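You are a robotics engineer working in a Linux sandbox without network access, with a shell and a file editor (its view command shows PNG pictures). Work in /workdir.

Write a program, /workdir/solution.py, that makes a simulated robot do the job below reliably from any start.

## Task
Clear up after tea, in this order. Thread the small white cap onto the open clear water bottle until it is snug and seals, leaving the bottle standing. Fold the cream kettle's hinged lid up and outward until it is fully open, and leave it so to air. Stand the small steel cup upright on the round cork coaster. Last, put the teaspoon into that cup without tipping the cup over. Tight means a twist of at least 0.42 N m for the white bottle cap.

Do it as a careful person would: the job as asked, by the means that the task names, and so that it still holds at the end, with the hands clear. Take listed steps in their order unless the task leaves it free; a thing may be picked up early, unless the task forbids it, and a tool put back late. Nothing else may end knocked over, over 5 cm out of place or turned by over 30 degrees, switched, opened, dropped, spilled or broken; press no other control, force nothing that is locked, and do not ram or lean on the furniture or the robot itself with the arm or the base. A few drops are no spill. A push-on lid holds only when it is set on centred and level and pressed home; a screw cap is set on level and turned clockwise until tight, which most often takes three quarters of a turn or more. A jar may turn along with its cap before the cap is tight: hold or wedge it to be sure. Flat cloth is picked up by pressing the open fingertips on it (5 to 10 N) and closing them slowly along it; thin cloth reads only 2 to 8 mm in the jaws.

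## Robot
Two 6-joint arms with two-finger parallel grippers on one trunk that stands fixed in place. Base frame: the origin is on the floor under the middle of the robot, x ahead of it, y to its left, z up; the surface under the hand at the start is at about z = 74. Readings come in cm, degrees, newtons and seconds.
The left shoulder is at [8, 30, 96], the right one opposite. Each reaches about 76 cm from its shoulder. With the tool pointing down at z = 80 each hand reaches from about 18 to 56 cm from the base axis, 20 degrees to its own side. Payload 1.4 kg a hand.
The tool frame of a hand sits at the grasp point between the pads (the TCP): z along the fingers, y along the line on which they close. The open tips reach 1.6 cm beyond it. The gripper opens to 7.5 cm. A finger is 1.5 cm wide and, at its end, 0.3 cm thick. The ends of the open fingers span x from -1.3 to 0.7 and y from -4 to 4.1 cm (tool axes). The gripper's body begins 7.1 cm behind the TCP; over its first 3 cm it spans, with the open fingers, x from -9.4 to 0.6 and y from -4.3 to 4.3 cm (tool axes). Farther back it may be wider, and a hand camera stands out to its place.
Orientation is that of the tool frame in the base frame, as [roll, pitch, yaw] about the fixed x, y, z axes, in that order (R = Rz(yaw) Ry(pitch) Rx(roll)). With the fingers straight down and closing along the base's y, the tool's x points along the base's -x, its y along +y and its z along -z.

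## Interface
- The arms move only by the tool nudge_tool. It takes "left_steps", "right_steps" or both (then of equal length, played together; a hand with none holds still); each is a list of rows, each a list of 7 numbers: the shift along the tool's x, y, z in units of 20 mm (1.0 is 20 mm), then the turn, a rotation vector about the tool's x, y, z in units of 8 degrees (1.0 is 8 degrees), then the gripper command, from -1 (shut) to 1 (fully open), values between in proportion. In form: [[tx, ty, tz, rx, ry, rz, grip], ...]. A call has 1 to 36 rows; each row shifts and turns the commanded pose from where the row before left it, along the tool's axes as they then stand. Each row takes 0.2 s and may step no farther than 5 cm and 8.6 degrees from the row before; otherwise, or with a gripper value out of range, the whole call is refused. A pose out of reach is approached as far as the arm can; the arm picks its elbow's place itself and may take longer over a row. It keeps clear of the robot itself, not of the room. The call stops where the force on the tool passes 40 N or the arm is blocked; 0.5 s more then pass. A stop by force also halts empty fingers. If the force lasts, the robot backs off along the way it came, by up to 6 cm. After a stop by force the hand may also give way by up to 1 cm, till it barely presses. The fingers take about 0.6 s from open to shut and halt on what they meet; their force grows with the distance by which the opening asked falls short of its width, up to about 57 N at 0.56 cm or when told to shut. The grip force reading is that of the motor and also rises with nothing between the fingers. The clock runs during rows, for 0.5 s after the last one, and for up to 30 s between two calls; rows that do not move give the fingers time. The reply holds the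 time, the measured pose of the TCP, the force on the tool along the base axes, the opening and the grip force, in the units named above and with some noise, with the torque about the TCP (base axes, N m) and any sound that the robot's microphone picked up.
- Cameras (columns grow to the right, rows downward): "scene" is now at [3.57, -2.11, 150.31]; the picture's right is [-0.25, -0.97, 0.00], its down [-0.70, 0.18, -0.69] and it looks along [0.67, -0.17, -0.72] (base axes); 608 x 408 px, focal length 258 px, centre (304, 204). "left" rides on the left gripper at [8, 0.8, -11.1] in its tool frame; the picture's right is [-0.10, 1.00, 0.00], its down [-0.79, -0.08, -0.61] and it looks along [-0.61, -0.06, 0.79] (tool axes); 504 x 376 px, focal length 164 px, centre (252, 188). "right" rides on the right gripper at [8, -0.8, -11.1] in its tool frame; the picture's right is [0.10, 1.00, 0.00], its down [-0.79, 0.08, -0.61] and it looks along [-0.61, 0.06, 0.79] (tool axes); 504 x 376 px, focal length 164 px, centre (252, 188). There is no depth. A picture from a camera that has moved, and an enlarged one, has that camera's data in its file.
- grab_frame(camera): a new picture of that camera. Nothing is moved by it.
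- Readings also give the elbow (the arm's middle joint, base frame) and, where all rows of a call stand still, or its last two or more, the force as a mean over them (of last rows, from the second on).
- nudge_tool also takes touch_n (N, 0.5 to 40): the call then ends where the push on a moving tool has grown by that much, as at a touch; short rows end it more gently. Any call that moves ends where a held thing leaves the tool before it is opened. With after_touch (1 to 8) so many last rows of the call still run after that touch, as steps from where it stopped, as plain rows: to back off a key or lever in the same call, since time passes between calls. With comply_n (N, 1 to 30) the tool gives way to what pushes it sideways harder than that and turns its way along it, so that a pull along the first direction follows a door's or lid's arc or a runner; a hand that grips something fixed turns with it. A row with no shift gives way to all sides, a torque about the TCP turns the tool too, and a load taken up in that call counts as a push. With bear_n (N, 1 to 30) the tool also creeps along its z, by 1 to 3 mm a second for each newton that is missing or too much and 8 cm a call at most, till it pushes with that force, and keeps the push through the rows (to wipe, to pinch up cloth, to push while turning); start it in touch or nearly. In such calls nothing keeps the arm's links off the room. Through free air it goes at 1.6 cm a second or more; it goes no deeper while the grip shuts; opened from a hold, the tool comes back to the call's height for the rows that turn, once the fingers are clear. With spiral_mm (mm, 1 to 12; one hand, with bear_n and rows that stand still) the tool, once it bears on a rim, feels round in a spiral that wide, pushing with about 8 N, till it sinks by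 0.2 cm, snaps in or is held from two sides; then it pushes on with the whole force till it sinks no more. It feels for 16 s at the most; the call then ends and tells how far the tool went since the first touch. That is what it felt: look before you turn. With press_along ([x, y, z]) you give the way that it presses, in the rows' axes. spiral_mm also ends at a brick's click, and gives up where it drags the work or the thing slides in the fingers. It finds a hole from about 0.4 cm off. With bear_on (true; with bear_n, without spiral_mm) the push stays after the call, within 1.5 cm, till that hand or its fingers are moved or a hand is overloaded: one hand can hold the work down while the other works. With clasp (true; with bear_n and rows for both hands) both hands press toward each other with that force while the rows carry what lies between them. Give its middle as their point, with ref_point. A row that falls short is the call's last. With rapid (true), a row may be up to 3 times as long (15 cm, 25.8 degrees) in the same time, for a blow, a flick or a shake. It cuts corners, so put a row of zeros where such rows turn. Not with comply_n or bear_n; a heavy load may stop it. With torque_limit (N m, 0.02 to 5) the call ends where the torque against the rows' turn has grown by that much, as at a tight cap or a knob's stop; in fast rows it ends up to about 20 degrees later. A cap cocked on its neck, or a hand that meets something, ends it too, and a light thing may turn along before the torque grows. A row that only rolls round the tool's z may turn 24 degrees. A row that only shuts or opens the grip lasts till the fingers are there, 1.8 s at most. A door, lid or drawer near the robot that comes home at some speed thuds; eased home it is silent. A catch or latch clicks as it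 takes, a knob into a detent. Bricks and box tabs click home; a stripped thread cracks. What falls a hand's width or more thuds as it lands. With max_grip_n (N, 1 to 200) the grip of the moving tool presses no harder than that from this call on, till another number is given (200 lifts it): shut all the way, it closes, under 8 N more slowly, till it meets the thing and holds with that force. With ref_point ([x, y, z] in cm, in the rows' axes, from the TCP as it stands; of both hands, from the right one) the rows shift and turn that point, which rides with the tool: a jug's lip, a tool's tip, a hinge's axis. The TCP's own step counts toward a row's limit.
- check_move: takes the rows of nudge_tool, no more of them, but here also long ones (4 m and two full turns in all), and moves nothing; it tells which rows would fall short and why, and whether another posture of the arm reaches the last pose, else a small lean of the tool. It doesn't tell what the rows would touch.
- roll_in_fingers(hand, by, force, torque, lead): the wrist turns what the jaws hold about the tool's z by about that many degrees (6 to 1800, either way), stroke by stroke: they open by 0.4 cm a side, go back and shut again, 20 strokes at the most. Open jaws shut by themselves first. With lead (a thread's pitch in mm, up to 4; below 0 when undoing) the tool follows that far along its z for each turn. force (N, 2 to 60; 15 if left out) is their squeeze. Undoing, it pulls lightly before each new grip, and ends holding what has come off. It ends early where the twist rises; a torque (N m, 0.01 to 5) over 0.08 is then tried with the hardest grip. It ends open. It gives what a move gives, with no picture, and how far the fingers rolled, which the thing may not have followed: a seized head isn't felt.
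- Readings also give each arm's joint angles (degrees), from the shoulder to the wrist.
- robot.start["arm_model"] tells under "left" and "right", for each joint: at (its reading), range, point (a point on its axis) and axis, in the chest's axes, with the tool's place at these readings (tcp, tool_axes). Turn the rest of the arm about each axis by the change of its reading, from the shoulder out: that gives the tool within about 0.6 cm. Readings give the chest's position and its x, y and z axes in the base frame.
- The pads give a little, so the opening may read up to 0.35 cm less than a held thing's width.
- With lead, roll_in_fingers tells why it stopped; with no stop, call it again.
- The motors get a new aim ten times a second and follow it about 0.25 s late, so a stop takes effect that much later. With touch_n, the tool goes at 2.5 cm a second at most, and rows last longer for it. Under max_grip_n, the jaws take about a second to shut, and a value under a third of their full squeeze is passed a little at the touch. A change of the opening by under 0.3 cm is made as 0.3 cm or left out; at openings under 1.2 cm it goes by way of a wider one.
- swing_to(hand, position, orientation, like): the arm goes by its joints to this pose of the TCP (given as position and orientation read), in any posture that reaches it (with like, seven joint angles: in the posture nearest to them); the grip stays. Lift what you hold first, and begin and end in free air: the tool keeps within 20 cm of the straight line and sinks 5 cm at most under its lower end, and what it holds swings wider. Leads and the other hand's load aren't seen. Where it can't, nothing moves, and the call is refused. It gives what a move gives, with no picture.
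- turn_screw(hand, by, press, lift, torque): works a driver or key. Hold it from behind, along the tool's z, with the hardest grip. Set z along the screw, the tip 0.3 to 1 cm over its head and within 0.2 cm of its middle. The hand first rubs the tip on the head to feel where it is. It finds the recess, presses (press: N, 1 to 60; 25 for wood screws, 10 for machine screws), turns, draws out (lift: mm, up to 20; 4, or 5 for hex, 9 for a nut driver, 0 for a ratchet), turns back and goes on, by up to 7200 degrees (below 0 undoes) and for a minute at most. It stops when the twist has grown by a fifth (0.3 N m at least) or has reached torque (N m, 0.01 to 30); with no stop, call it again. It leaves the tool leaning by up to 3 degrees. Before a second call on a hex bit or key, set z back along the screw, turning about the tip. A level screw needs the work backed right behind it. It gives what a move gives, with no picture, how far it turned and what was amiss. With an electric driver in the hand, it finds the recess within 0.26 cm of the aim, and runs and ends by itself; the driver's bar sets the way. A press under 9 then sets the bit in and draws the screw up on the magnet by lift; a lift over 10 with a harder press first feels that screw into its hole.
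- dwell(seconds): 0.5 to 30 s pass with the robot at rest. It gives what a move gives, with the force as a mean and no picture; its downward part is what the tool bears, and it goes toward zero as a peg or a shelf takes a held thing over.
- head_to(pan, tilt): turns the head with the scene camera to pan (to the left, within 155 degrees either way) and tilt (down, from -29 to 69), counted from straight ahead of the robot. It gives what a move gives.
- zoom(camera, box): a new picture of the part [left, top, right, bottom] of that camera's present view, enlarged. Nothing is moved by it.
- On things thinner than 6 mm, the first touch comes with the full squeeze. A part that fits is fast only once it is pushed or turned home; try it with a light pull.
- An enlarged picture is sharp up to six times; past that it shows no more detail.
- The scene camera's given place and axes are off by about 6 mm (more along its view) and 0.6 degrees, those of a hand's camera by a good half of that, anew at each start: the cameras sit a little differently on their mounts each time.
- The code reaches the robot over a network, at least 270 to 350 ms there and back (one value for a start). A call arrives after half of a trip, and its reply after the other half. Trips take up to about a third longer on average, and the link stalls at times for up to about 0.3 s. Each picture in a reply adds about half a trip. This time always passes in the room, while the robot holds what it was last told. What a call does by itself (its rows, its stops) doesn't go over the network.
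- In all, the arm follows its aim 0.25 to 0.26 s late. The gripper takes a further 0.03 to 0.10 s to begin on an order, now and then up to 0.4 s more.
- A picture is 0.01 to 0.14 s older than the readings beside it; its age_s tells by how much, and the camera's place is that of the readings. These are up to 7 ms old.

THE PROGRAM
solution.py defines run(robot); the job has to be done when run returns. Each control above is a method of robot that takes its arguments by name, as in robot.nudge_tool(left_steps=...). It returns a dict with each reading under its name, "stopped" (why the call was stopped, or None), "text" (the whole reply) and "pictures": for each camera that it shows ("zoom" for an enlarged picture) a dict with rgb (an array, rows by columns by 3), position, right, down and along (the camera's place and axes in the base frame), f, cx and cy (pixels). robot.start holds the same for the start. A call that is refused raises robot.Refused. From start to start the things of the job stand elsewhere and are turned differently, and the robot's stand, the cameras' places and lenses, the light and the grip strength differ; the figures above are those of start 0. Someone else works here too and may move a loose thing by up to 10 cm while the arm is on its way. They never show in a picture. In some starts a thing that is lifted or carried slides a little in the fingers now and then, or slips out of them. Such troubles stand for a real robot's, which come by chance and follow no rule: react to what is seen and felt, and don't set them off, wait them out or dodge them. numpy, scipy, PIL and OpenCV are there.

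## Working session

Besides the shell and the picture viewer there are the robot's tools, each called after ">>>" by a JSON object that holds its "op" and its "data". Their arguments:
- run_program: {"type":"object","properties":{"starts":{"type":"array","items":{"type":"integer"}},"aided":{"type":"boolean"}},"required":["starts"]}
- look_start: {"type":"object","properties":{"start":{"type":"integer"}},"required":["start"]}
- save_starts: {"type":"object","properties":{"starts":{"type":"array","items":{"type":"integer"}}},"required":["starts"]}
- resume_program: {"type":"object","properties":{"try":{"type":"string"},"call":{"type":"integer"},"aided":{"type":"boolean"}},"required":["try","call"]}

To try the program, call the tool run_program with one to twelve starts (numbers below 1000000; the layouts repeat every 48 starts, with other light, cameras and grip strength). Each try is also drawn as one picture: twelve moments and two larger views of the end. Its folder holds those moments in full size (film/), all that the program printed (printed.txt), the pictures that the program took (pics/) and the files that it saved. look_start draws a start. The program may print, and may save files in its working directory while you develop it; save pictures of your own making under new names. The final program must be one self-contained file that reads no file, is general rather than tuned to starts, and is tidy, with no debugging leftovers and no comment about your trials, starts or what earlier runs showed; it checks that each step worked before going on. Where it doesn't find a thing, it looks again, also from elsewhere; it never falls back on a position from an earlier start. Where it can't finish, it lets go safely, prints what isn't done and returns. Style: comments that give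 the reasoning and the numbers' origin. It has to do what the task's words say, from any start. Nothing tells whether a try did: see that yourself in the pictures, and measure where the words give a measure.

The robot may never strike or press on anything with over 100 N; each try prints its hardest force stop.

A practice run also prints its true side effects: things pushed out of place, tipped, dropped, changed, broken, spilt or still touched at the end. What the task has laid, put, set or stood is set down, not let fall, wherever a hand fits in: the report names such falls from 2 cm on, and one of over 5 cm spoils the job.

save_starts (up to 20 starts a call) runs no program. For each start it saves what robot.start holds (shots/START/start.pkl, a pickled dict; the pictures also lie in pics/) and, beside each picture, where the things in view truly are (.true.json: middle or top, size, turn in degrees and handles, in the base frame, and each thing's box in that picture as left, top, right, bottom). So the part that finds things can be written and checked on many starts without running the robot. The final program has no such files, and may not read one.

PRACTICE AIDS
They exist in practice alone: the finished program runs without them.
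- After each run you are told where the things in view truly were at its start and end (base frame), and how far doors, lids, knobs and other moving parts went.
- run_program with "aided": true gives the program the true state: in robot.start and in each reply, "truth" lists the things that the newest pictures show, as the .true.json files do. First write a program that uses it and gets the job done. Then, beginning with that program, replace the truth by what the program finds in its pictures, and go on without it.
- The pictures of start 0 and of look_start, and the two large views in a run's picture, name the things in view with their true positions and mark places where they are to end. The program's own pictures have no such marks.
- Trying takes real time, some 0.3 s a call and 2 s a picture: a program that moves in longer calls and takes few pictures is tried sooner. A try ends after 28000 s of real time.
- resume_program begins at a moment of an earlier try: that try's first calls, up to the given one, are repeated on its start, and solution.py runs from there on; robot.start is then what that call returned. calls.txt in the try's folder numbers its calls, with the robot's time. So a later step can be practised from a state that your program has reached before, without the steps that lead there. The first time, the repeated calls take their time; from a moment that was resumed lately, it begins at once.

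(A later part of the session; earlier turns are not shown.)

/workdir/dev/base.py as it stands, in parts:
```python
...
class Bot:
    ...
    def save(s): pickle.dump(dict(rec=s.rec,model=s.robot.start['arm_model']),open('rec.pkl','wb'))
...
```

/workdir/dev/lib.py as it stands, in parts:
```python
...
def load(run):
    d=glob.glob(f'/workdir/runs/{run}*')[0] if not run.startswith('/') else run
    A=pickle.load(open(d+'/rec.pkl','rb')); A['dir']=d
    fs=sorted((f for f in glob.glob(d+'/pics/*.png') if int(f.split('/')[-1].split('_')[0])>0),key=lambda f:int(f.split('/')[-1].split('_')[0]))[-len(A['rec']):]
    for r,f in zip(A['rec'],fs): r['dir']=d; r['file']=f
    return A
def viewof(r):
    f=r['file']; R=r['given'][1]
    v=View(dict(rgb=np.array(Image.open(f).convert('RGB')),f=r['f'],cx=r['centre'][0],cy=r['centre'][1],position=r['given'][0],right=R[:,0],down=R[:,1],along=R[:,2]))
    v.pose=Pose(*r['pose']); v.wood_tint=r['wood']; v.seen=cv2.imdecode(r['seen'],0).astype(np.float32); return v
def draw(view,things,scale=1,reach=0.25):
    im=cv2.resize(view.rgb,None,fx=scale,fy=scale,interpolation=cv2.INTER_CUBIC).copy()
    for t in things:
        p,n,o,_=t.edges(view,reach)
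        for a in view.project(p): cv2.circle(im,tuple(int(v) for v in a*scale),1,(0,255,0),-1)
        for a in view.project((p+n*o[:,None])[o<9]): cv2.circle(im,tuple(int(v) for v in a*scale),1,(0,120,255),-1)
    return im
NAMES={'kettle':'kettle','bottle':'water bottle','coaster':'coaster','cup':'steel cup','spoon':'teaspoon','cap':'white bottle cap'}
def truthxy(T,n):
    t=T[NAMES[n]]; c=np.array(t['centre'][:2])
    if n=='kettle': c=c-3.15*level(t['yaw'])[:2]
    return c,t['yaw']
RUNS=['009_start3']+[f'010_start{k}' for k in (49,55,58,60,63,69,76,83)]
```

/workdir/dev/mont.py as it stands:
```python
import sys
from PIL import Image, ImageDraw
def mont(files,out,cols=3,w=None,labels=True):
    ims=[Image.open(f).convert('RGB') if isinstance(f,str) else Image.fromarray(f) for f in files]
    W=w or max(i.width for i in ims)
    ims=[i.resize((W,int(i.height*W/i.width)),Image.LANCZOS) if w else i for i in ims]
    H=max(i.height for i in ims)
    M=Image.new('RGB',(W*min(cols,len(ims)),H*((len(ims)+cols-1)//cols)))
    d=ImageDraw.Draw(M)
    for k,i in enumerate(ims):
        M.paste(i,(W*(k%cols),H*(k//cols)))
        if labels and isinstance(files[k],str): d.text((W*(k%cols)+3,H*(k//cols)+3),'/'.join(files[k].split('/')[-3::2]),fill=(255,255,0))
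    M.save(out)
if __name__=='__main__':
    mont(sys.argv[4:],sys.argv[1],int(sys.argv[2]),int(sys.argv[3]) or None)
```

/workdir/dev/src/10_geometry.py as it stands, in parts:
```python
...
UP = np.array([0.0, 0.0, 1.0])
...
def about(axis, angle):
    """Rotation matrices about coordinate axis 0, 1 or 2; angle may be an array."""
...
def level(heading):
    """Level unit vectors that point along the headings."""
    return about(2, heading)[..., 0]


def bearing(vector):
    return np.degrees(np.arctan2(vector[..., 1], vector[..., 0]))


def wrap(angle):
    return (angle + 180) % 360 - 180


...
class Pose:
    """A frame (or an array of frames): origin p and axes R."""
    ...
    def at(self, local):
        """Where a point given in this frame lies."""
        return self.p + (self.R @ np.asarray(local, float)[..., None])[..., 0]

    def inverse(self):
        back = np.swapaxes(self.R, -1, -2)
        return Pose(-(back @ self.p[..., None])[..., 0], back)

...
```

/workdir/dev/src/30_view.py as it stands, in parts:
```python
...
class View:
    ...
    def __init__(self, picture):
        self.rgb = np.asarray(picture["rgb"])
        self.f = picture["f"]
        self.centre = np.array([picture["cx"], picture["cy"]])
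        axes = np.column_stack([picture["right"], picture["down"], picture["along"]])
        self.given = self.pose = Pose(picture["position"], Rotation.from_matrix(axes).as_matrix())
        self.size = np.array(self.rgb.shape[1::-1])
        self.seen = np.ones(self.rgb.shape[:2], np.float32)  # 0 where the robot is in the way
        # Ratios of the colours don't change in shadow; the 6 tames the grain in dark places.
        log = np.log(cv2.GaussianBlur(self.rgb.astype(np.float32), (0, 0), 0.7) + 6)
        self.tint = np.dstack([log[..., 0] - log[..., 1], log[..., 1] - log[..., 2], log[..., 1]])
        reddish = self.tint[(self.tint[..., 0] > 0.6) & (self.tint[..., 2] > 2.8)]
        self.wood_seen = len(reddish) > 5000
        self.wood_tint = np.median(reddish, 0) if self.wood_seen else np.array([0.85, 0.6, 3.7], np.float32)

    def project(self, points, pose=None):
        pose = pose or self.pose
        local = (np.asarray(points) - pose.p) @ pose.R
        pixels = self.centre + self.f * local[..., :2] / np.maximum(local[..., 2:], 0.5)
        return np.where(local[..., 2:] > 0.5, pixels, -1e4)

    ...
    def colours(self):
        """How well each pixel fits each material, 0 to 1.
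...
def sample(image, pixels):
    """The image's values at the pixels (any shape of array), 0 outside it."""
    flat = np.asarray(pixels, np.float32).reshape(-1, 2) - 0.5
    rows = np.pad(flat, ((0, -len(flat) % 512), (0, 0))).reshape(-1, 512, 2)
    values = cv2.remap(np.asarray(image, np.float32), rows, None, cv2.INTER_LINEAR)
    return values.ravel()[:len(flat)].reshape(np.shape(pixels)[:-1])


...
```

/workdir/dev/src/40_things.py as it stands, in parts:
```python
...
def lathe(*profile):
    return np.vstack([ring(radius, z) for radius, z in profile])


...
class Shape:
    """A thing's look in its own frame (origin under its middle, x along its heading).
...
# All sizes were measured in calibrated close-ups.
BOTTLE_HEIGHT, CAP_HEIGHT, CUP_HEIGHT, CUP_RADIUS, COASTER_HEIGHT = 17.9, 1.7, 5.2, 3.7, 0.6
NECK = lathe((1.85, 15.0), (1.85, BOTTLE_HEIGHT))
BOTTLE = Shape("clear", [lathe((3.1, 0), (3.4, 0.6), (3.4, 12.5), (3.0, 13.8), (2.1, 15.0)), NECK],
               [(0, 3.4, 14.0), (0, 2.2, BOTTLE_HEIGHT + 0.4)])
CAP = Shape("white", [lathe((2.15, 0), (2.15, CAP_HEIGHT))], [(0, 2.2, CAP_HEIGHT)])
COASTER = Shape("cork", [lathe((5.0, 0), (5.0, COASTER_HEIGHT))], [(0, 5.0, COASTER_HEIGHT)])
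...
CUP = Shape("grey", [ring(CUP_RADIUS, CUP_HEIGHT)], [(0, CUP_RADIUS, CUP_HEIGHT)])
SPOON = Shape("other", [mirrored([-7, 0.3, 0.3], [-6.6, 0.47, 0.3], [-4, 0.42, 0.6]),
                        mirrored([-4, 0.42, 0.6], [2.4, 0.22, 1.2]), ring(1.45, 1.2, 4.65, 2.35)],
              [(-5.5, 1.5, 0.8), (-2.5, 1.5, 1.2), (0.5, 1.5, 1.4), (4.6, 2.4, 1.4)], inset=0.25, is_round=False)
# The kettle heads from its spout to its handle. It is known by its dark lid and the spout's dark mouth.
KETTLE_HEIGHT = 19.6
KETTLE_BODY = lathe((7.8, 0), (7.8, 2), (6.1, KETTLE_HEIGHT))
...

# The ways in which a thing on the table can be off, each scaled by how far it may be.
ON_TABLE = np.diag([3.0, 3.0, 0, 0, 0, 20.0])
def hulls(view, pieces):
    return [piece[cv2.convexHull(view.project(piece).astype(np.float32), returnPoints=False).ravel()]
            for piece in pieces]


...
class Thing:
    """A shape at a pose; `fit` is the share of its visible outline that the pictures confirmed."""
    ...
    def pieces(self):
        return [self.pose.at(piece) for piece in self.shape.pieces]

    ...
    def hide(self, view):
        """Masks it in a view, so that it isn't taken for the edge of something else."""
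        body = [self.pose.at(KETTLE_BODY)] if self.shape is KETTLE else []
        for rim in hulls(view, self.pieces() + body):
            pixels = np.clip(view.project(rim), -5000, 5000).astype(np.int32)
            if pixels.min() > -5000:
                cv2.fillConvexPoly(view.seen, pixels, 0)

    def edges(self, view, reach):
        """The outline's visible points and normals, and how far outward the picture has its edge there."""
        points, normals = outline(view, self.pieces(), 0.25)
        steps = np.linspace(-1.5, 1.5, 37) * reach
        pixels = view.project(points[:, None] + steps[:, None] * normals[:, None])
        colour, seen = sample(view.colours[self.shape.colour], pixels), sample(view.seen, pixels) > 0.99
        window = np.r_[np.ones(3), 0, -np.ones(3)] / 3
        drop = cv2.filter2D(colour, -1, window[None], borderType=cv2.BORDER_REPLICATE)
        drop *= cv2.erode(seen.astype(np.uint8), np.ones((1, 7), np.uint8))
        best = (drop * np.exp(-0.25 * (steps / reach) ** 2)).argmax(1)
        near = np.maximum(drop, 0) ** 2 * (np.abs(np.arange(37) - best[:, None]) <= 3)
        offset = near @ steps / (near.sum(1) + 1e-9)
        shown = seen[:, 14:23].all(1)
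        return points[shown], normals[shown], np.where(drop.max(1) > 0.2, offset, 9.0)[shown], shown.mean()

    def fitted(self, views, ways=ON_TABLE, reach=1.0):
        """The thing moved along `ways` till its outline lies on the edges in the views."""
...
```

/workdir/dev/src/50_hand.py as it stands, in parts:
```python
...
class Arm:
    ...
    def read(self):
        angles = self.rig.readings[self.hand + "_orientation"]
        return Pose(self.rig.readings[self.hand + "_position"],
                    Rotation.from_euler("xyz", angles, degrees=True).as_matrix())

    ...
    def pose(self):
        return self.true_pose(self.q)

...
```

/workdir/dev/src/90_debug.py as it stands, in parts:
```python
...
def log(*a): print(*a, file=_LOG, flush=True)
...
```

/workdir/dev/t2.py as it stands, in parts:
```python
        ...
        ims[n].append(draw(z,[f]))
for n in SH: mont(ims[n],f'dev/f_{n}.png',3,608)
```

View /workdir/dev/f_bottle.png

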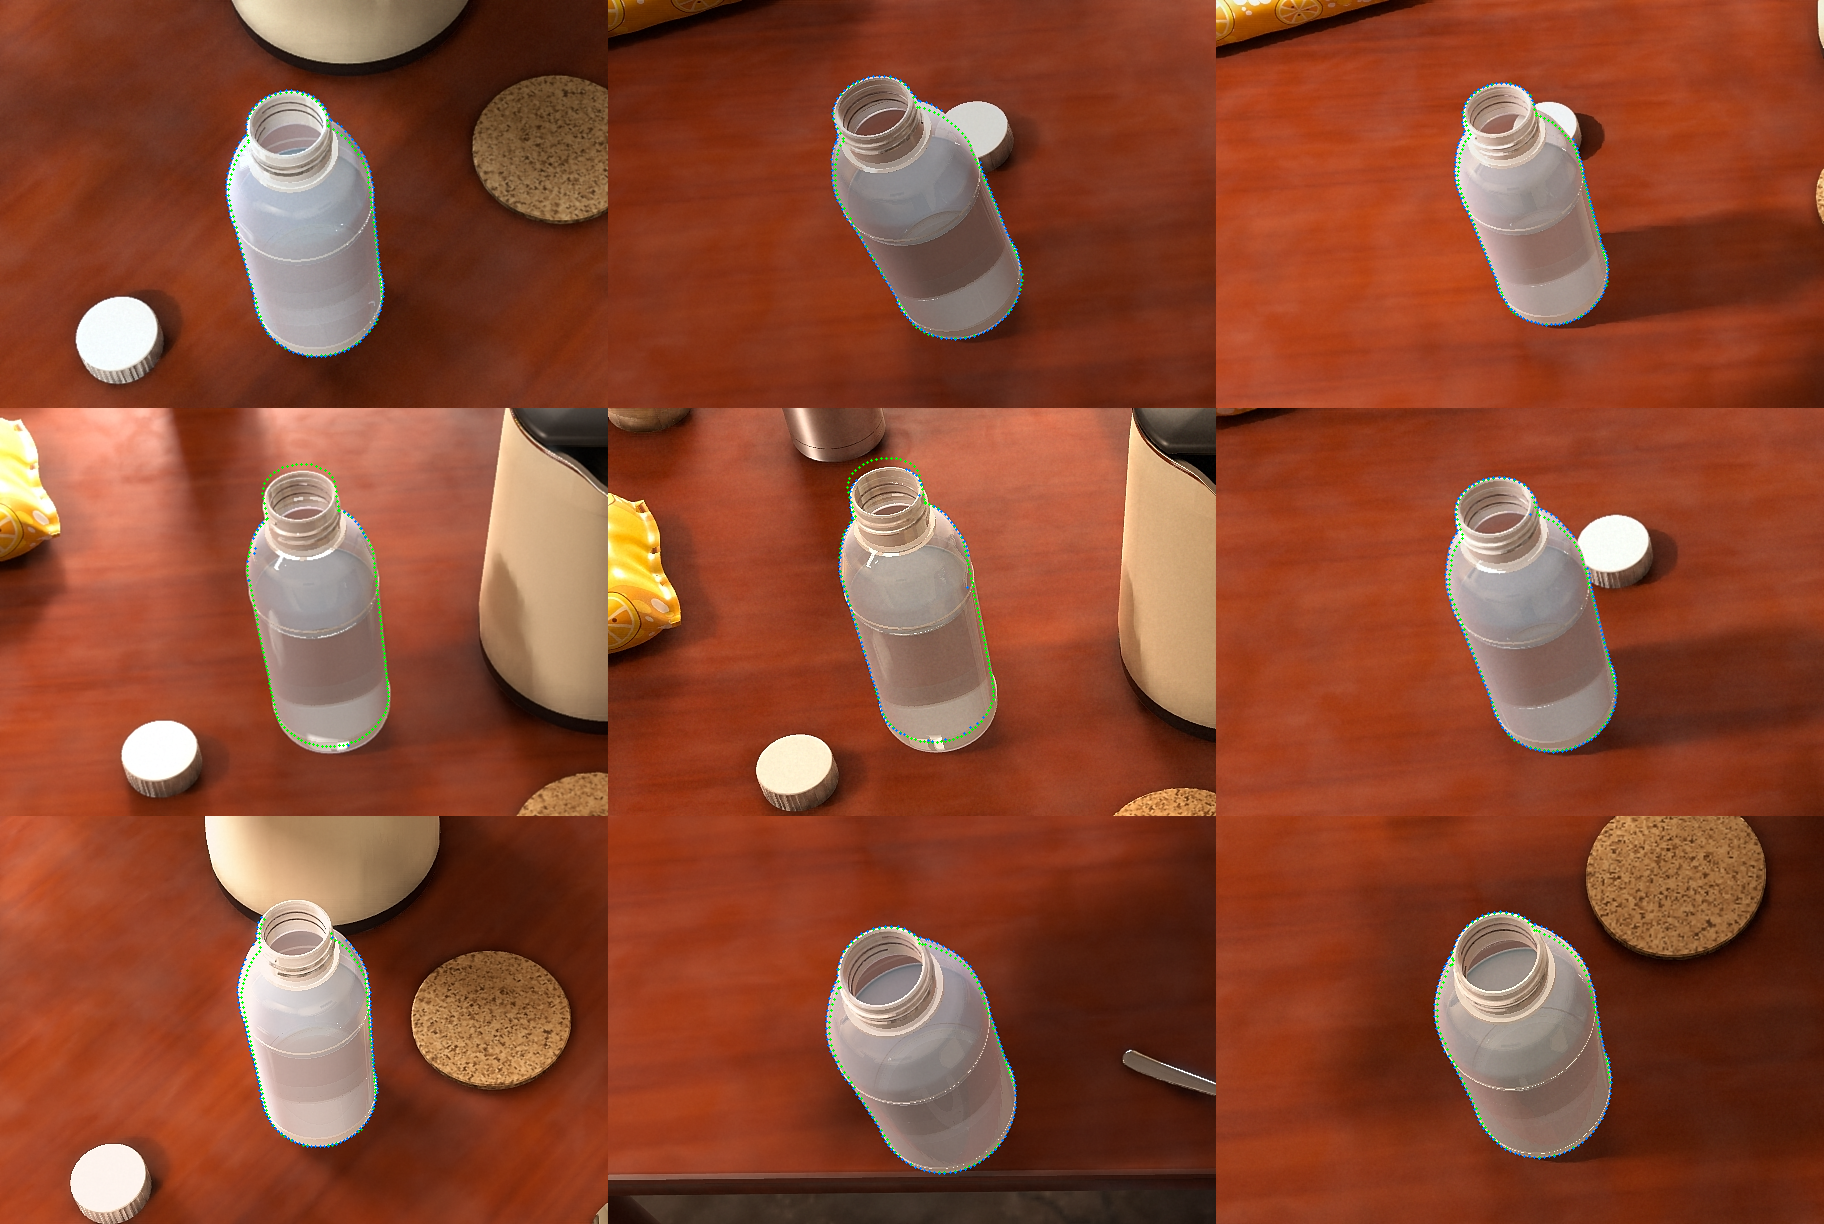

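View /workdir/dev/f_kettle.png

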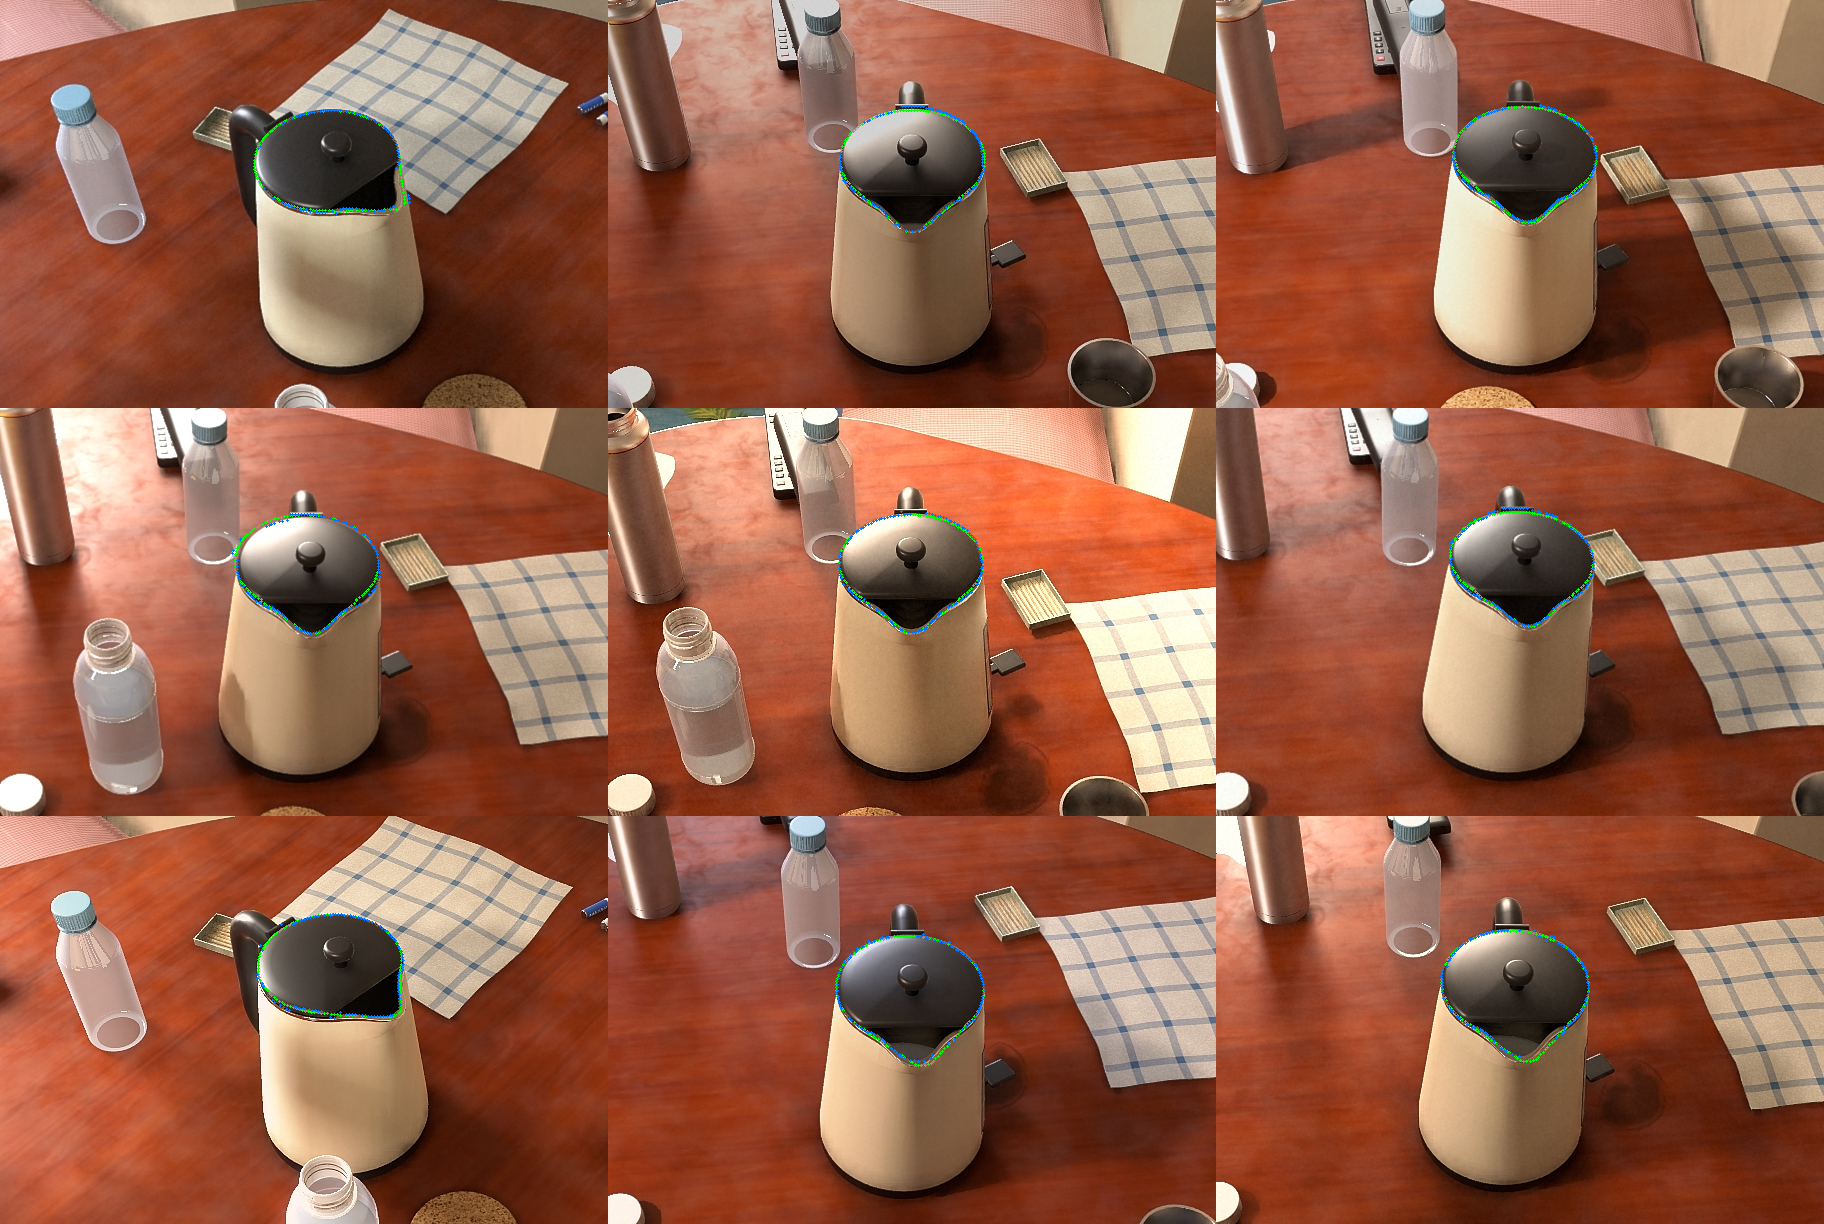

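```bash
cd /workdir && python3 - <<'E'
from PIL import Image
a=Image.open('dev/f_cap.png').resize((912,612)); b=Image.open('dev/f_cup.png').resize((912,612))
m=Image.new('RGB',(1824,612)); m.paste(a,(0,0)); m.paste(b,(912,0)); m.save('dev/v.png')
E
```

```text
(no output)
```

View /workdir/dev/v.png

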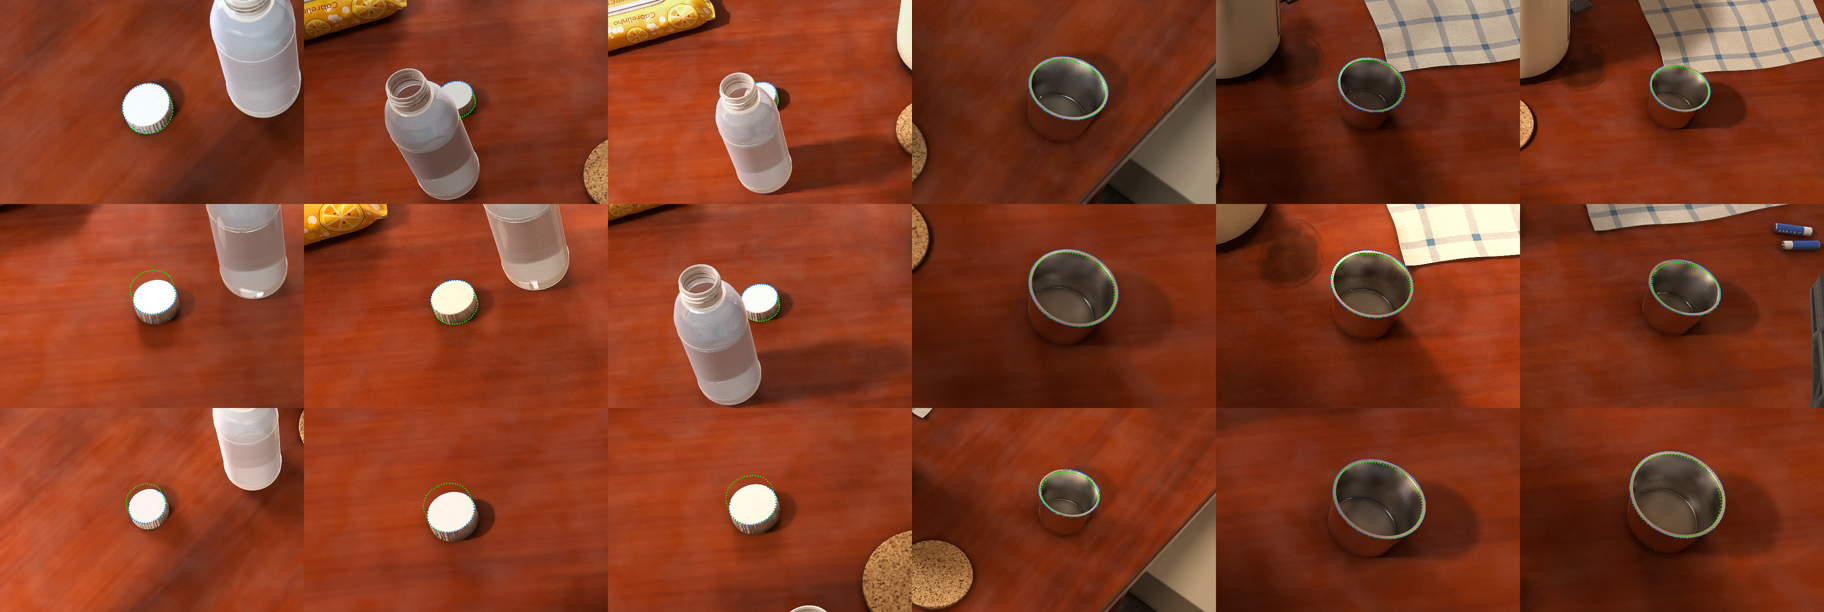

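```bash
cd /workdir && python3 - <<'E'
p='/workdir/dev/src/40_things.py'; s=open(p).read()
s=s.replace("colour, seen = sample(view.colours[self.shape.colour], pixels), sample(view.seen, pixels) > 0.99","pale, seen = sample(view.pale, pixels), sample(view.seen, pixels) > 0.99")
s=s.replace("drop = cv2.filter2D(colour,","drop = cv2.filter2D(pale,").replace("drop.max(1) > 0.2,","drop.max(1) > 0.12,")
s=s.replace("(3.4, 12.5), (3.0, 13.8), (2.1, 15.0)","(3.4, 12.8), (3.1, 14.0), (2.2, 15.2)")
s=s.replace("CUP_RADIUS, COASTER_HEIGHT = 17.9, 1.7, 5.2, 3.7,","CUP_RADIUS, COASTER_HEIGHT = 17.9, 1.7, 5.2, 3.85,")
open(p,'w').write(s)
p='/workdir/dev/src/30_view.py'; s=open(p).read()
s=s.replace("        reddish = self.tint[","        self.pale = log[..., 2] - log[..., 0]  # every thing of the job is less red than the wood\n        reddish = self.tint[")
open(p,'w').write(s)
E
cat > dev/t3.py <<'E'
exec(open('/workdir/dev/lib.py').read())
ims=[]
for run,tag in [('009_start3','kettle'),('010_start58','water bottle'),('010_start60','white bottle cap'),('010_start69','kettle'),('010_start76','kettle'),('010_start55','steel cup')]:
    A=load(run); R={r['tag']:r for r in A['rec']}; v=viewof(R[tag])
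    ims.append(np.uint8(np.clip((v.pale+1.6)*130,0,255)))
mont(ims,'dev/v.png',3,608)
# side views of the kettle
ims=[]
for run in ['009_start3','010_start69','010_start83','010_start76']:
    A=load(run); T=A['rec'][-1]['truth']; c,yaw=truthxy(T,'kettle')
    for r in A['rec']:
        if r['cam']!='scene' and r['tag'] is None:
            v=viewof(r); px=v.project(np.r_[c,90]); d=np.r_[c,90]-v.pose.p
            if (px>40).all() and (px<v.size-20).all() and abs(wrap(bearing(d)-yaw))>35: print(run,r['n'],px,wrap(bearing(d)-yaw),np.linalg.norm(d))
E
python3 dev/t3.py
```

```text
009_start3 9 [ 83.47 276.61] -76.72781289163372 55.5326886370965
009_start3 14 [201.74 156.91] -71.27212215375235 38.62284389892556
009_start3 17 [352.19 168.94] -46.862280101366025 35.20507865172595
009_start3 20 [388.9  167.84] -48.451499037086506 44.9647302554207
009_start3 25 [270.95 272.17] -72.55588699035962 53.51127608240228
010_start69 9 [ 98.45 268.6 ] -76.64263525681807 56.95947249187182
010_start69 13 [197.76 160.31] -71.3447868747017 38.763866215637144
010_start69 16 [348.61 168.7 ] -47.732798019856205 35.36278981746923
010_start69 19 [386.2  162.72] -48.05432252083179 45.32956085014363
010_start69 24 [269.43 273.31] -72.75312784207978 53.935105185854944
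010_start83 13 [113.41 150.03] -50.64971845157453 41.378664298690886
010_start83 21 [400.58 224.33] -56.99860987632901 41.221553903567404
010_start83 23 [220.84 251.73] -45.37991653713257 55.95885384184647
010_start83 26 [417.98 245.8 ] 39.135867988000285 51.24480105030053
010_start83 30 [332.76 146.13] 35.12123866802531 32.39887449535102
010_start83 37 [ 79.04 163.29] 40.67189849012868 32.54188006763598
010_start76 14 [120.53 155.76] -48.30455755141335 41.295310442961565
010_start76 22 [411.63 218.89] -53.30445495893355 40.475849591236134
010_start76 24 [226.02 255.07] -43.422435727880384 56.21789537197463
010_start76 26 [412.79 261.32] 39.3506447824584 53.67367356910084
010_start76 32 [333.22 147.77] 35.667532094853954 34.9629241383312
010_start76 41 [ 59.89 171.25] 40.36526693564008 34.9648676531033
```

View /workdir/dev/v.png

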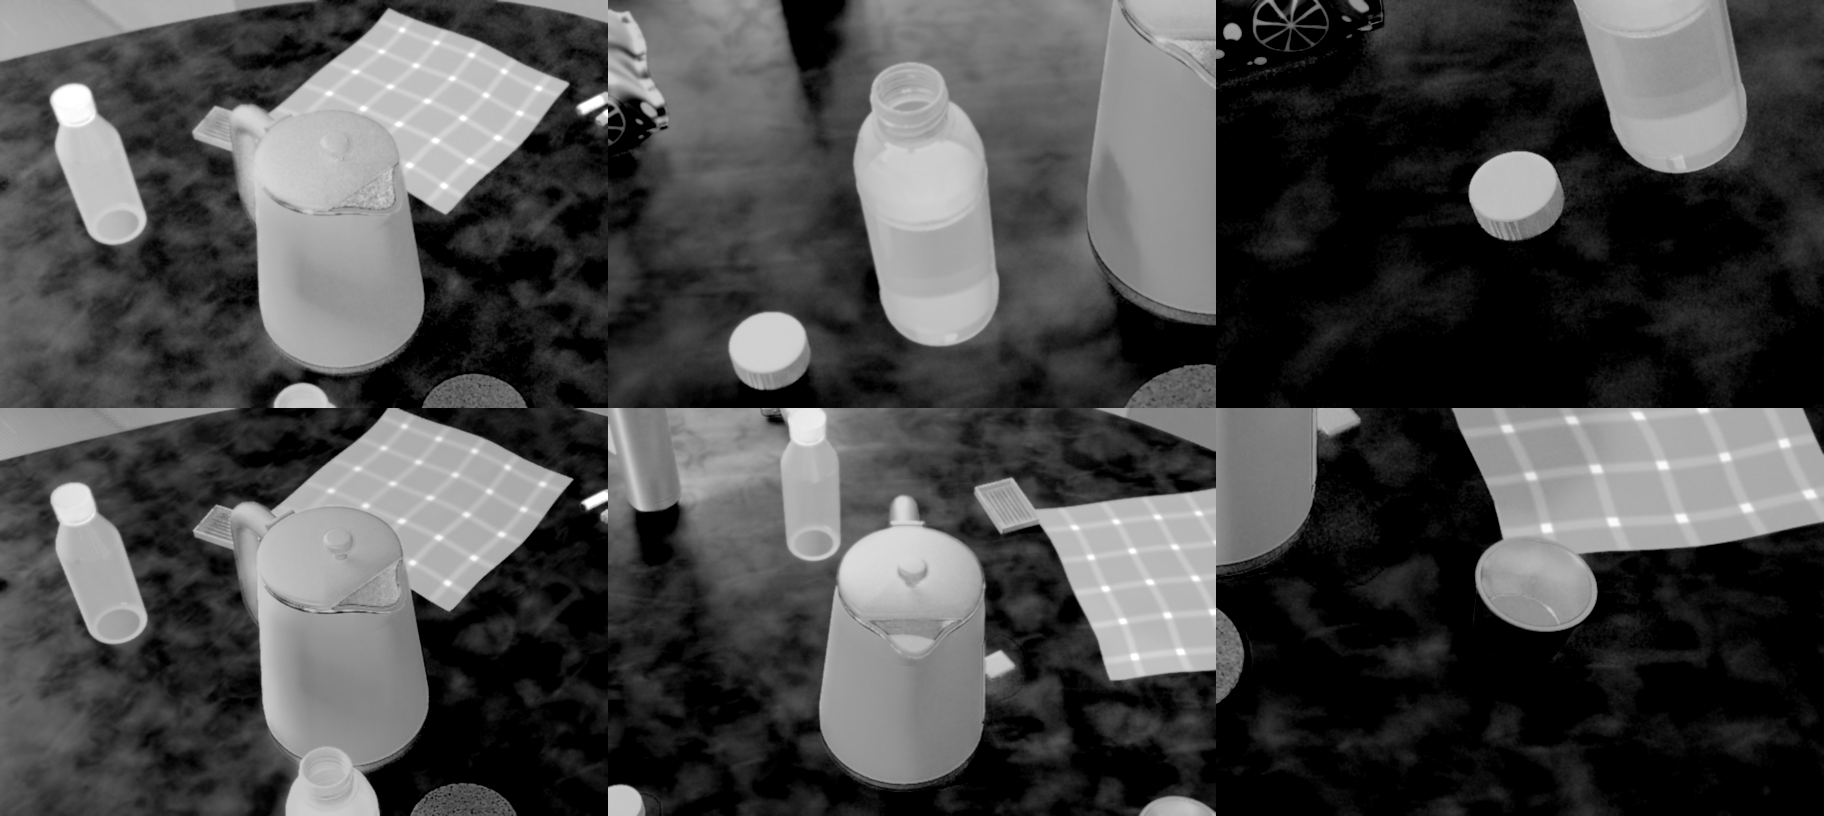

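```bash
cd /workdir && cat > dev/t4.py <<'E'
exec(open('/workdir/dev/lib.py').read())
ims=[]
for run,ns,sh in [('009_start3',[14,'kettle'],(-0.4,0.35)),('010_start69',[13,'kettle'],(0.5,0.05))]:
    A=load(run); T=A['rec'][-1]['truth']; c,yaw=truthxy(T,'kettle'); c=c+sh
    for r in A['rec']:
        if r['n'] in ns or r['tag'] in ns:
            v=viewof(r); S=30
            xs,zs=np.meshgrid(np.arange(-11,17,1/S),np.arange(25,-1,-1/S))
            P=np.r_[c,74]+xs[...,None]*level(yaw)+zs[...,None]*UP
            px=v.project(P).astype(np.float32)-0.5
            im=cv2.remap(v.rgb,px,None,cv2.INTER_CUBIC); im=np.uint8(255*(im/255.)**0.7)
            for x in range(-11,17):
                for z in range(0,25): cv2.circle(im,(int((x+11)*S),int((25-z)*S)),3 if x%5==0 and z%5==0 else 1,(0,255,0),-1)
            ims.append(im)
mont(ims,'dev/v.png',2,840)
E
python3 dev/t4.py
```

```text
(no output)
```

View /workdir/dev/v.png

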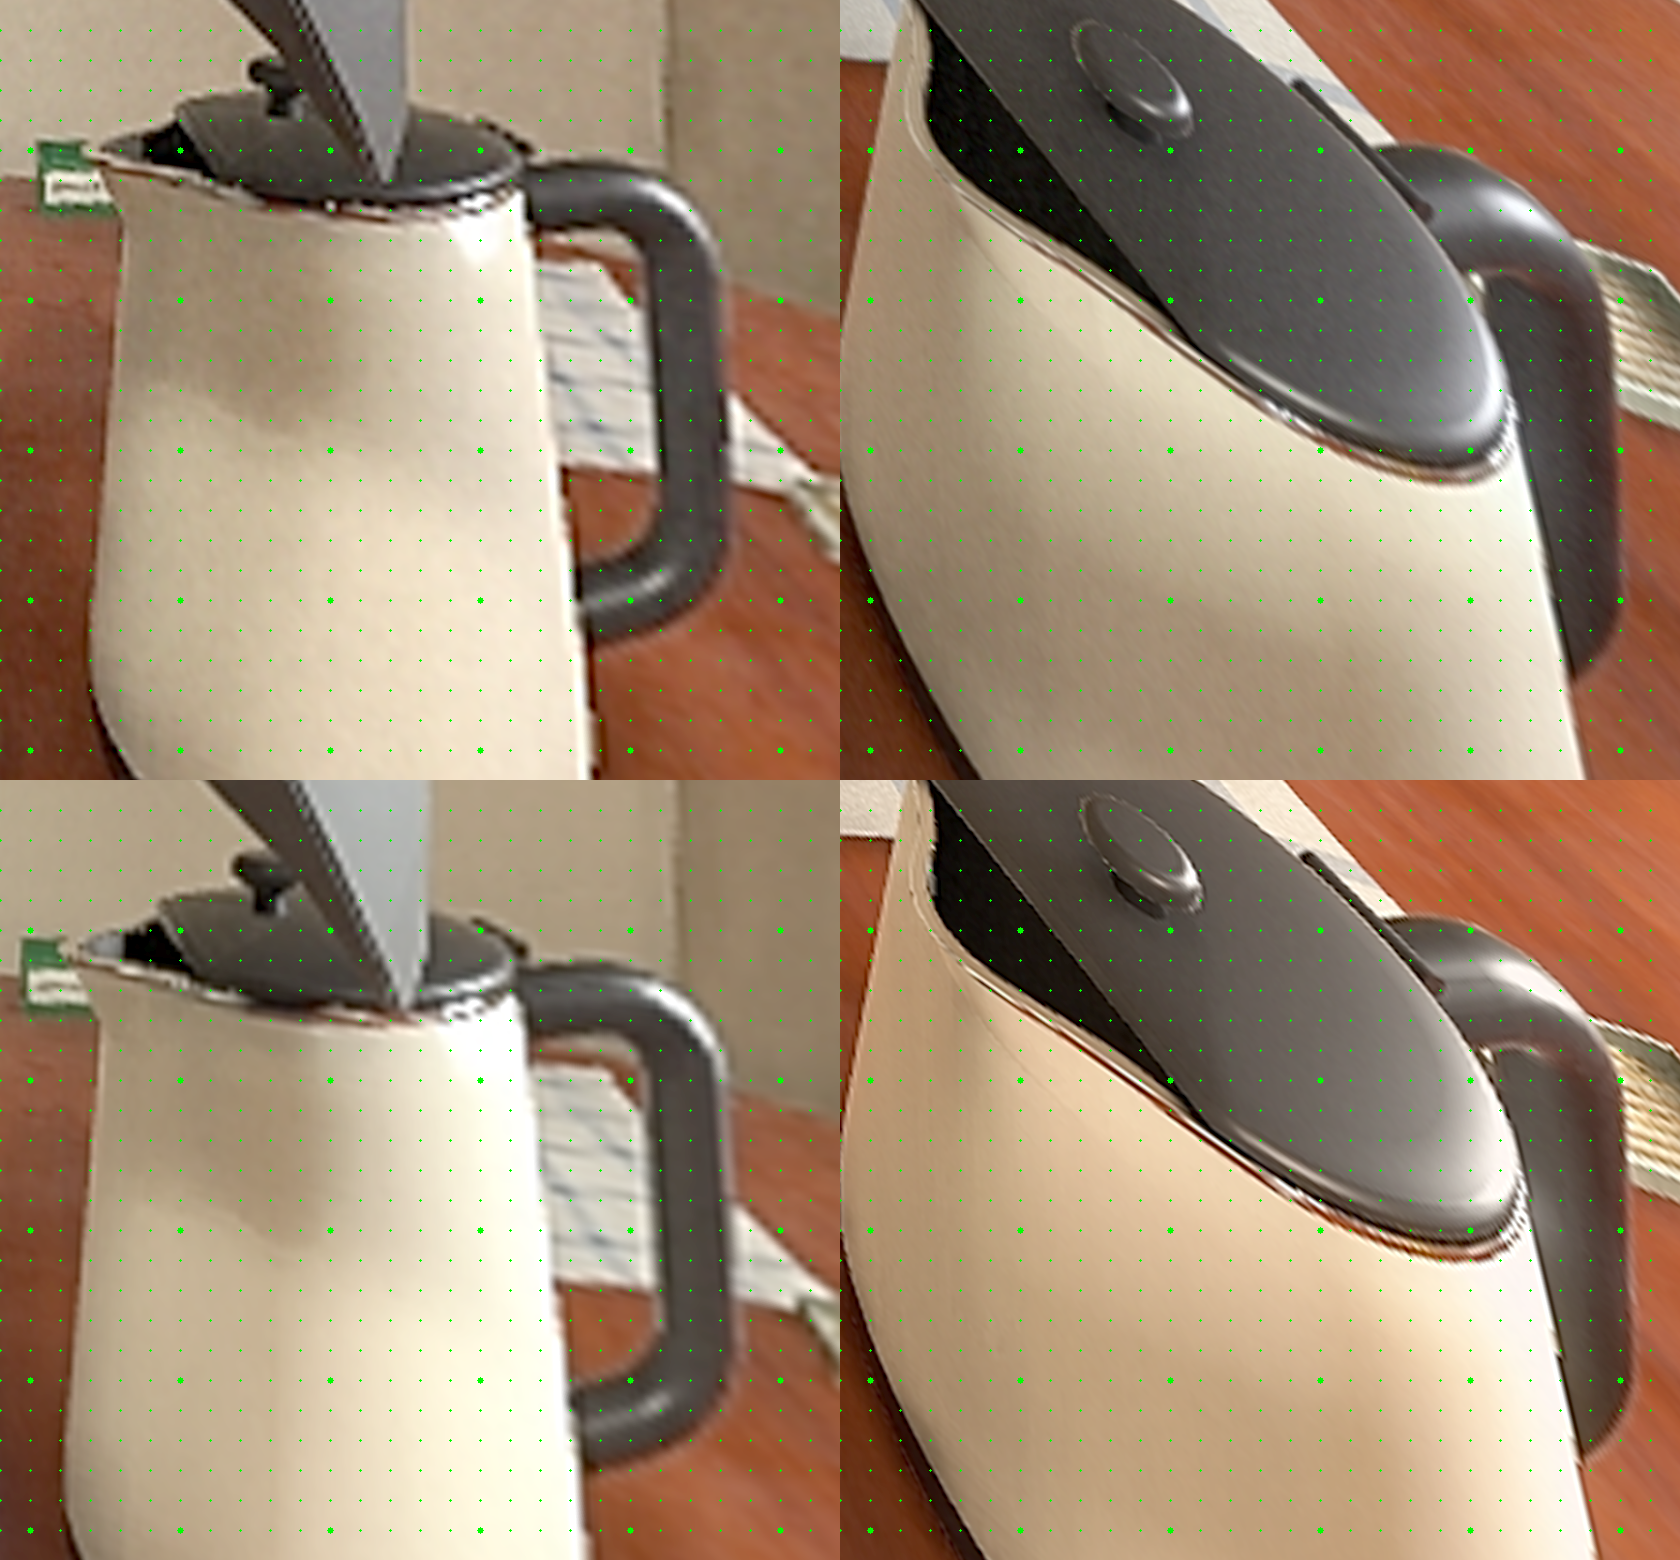

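```bash
cd /workdir && python3 - <<'E'
p='/workdir/dev/src/40_things.py'; s=open(p).read()
a=s.index("# The kettle heads"); b=s.index("# The ways in which")
s=s[:a]+'''# The kettle heads from its spout to its handle, which is a tube round the given (x, z).
KETTLE_HEIGHT = 19.6
KNOB, HINGE = np.array([-1.9, 0, 22.4]), np.array([5.6, 0, 19.9])
HANDLE = np.vstack([lathe((0.4, -1.1), (0.9, -0.7), (1.15, 0), (0.9, 0.7), (0.4, 1.1)) + [x, 0, z]
                    for x, z in ((5.5, 18.5), (8.9, 18.5), (10.7, 17.4), (11.4, 15), (11.6, 7), (10.5, 5.3), (7, 4.4))])
KETTLE = Shape("other", [lathe((7.3, 1.0), (7.75, 2.5), (6.0, KETTLE_HEIGHT), (5.7, KETTLE_HEIGHT + 0.5)), HANDLE],
               [(0, 7.9, 6), (0, 7.3, 13), (0, 6.6, 21), (-6.3, 2.4, 20), (KNOB[0], 1.4, 23.1), (9, 4.0, 20)],
               is_round=False)

'''+s[b:]
s=s.replace('''        body = [self.pose.at(KETTLE_BODY)] if self.shape is KETTLE else []
        for rim in hulls(view, self.pieces() + body):''','''        for rim in hulls(view, self.pieces()):''')
open(p,'w').write(s)
E
sed -i 's/c-3.15\*level/c-2.5*level/' dev/lib.py
cat > dev/t5.py <<'E'
exec(open('/workdir/dev/lib.py').read())
SH=dict(kettle=KETTLE,bottle=BOTTLE,coaster=COASTER,cup=CUP,spoon=SPOON,cap=CAP)
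ims={n:[] for n in SH}; rng=np.random.default_rng(1); res={n:[] for n in SH}
for run in RUNS:
    A=load(run); R={r['tag']:r for r in A['rec']}; T=R['over']['truth']; found={}
    out=run+' '
    for n,sh in SH.items():
        tr,yaw=truthxy(T,n); z=viewof(R[NAMES[n]])
        for o in found.values(): o.hide(z)
        f=Thing(sh,Pose(np.r_[tr+[0.3,0]+rng.normal(size=2)*0.3,74],about(2,yaw+3*rng.normal()))).fitted([z]); found[n]=f
        out+=f' {n[:3]} {f.p[:2]-tr} '+('' if sh.is_round else str(round(wrap(bearing(f.pose.R[:,0])-yaw),1)))+f' ({f.fit:.2f})'
        ims[n].append(draw(z,[f])); p,nn,o,_=f.edges(z,0.4); res[n].append(np.c_[f.pose.inverse().at(p),o])
    print(out)
for n in SH:
    mont(ims[n],f'dev/f_{n}.png',3,608); r=np.vstack(res[n]); r=r[r[:,3]<9]
    k=0 if n=='spoon' else 2
    print(n,[(b,round(float(np.median(r[np.round(r[:,k])==b,3])),2)) for b in np.unique(np.round(r[:,k])).astype(int).tolist()])
E
python3 dev/t5.py
```

```text
009_start3  ket [-1.72 -0.35] 4.4 (0.45) bot [-0.52  0.31]  (0.77) coa [-0.36  0.32]  (0.98) cup [-0.21  0.09]  (0.99) spo [-0.49  0.18] 0.4 (0.88) cap [-0.61  0.38]  (1.00)
010_start49  ket [-0.27  0.03] 0.6 (0.54) bot [0.46 0.13]  (0.88) coa [ 0.47 -0.01]  (0.80) cup [ 0.58 -0.11]  (0.94) spo [ 0.31 -0.17] 0.3 (0.92) cap [0.51 0.1 ]  (1.00)
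010_start55  ket [-0.2  -0.59] 1.4 (0.40) bot [0.61 0.01]  (0.83) coa [ 0.53 -0.24]  (0.97) cup [ 0.21 -0.55]  (0.60) spo [ 0.04 -0.1 ] -0.9 (0.96) cap [ 0.83 -0.16]  (1.00)
010_start58  ket [-0.34 -0.34] 0.3 (0.42) bot [ 0.59 -0.36]  (0.90) coa [ 0.45 -0.36]  (0.97) cup [ 0.37 -0.42]  (1.00) spo [ 0.36 -0.24] -0.1 (0.94) cap [ 0.59 -0.3 ]  (1.00)
010_start60  ket [-0.08  0.03] -0.1 (0.47) bot [0.75 0.27]  (0.90) coa [0.6  0.09]  (0.96) cup [ 0.73 -0.14]  (1.00) spo [ 0.36 -0.04] 0.3 (0.84) cap [0.61 0.29]  (1.00)
010_start63  ket [-0.8   0.03] -1.0 (0.44) bot [0.43 0.06]  (0.79) coa [ 0.44 -0.26]  (1.00) cup [ 0.55 -0.69]  (0.61) spo [ 0.29 -0.42] 0.4 (0.98) cap [ 0.68 -0.02]  (0.92)
010_start69  ket [-0.69 -0.57] 3.2 (0.33) bot [0.27 0.19]  (0.60) coa [ 0.51 -0.03]  (0.79) cup [ 0.69 -0.41]  (0.66) spo [ 0.14 -0.21] 0.1 (0.98) cap [0.1 0.5]  (0.86)
010_start76  ket [-1.35  0.03] 0.9 (0.42) bot [-0.68  0.07]  (0.73) coa [-0.54 -0.02]  (0.99) cup [-0.33 -0.24]  (1.00) spo [-0.75 -0.08] 0.2 (0.94) cap [-0.65  0.25]  (1.00)
010_start83  ket [-0.65  0.34] -0.1 (0.38) bot [0.06 0.39]  (0.90) coa [0.14 0.39]  (0.97) cup [0.22 0.06]  (1.00) spo [0.01 0.17] -0.1 (0.99) cap [0.15 0.57]  (1.00)
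kettle [(1, 0.01), (2, 0.24), (3, 0.16), (4, 0.18), (5, 0.16), (6, 0.12), (7, 0.1), (8, 0.14), (9, 0.13), (10, 0.06), (11, 0.1), (12, 0.06), (13, 0.07), (14, 0.09), (15, 0.09), (16, 0.03), (17, 0.04), (18, 0.26), (19, 0.02), (20, 0.37)]
bottle [(0, 0.03), (1, 0.04), (2, 0.13), (3, 0.07), (4, 0.07), (5, 0.07), (6, 0.08), (7, 0.1), (8, 0.1), (9, 0.11), (10, 0.11), (11, 0.15), (12, 0.16), (13, 0.13), (14, 0.14), (15, 0.32), (16, 0.35), (17, 0.18), (18, 0.09)]
coaster [(0, 0.02), (1, 0.01)]
cup [(5, 0.07)]
spoon [(-7, 0.07), (-6, 0.02), (-5, 0.02), (-4, 0.03), (-3, 0.02), (-2, 0.03), (-1, 0.01), (0, -0.0), (1, 0.03), (2, 0.03), (3, -0.03), (4, 0.02), (5, 0.0), (6, -0.02), (7, 0.01)]
cap [(0, 0.04), (1, 0.06), (2, 0.04)]
```

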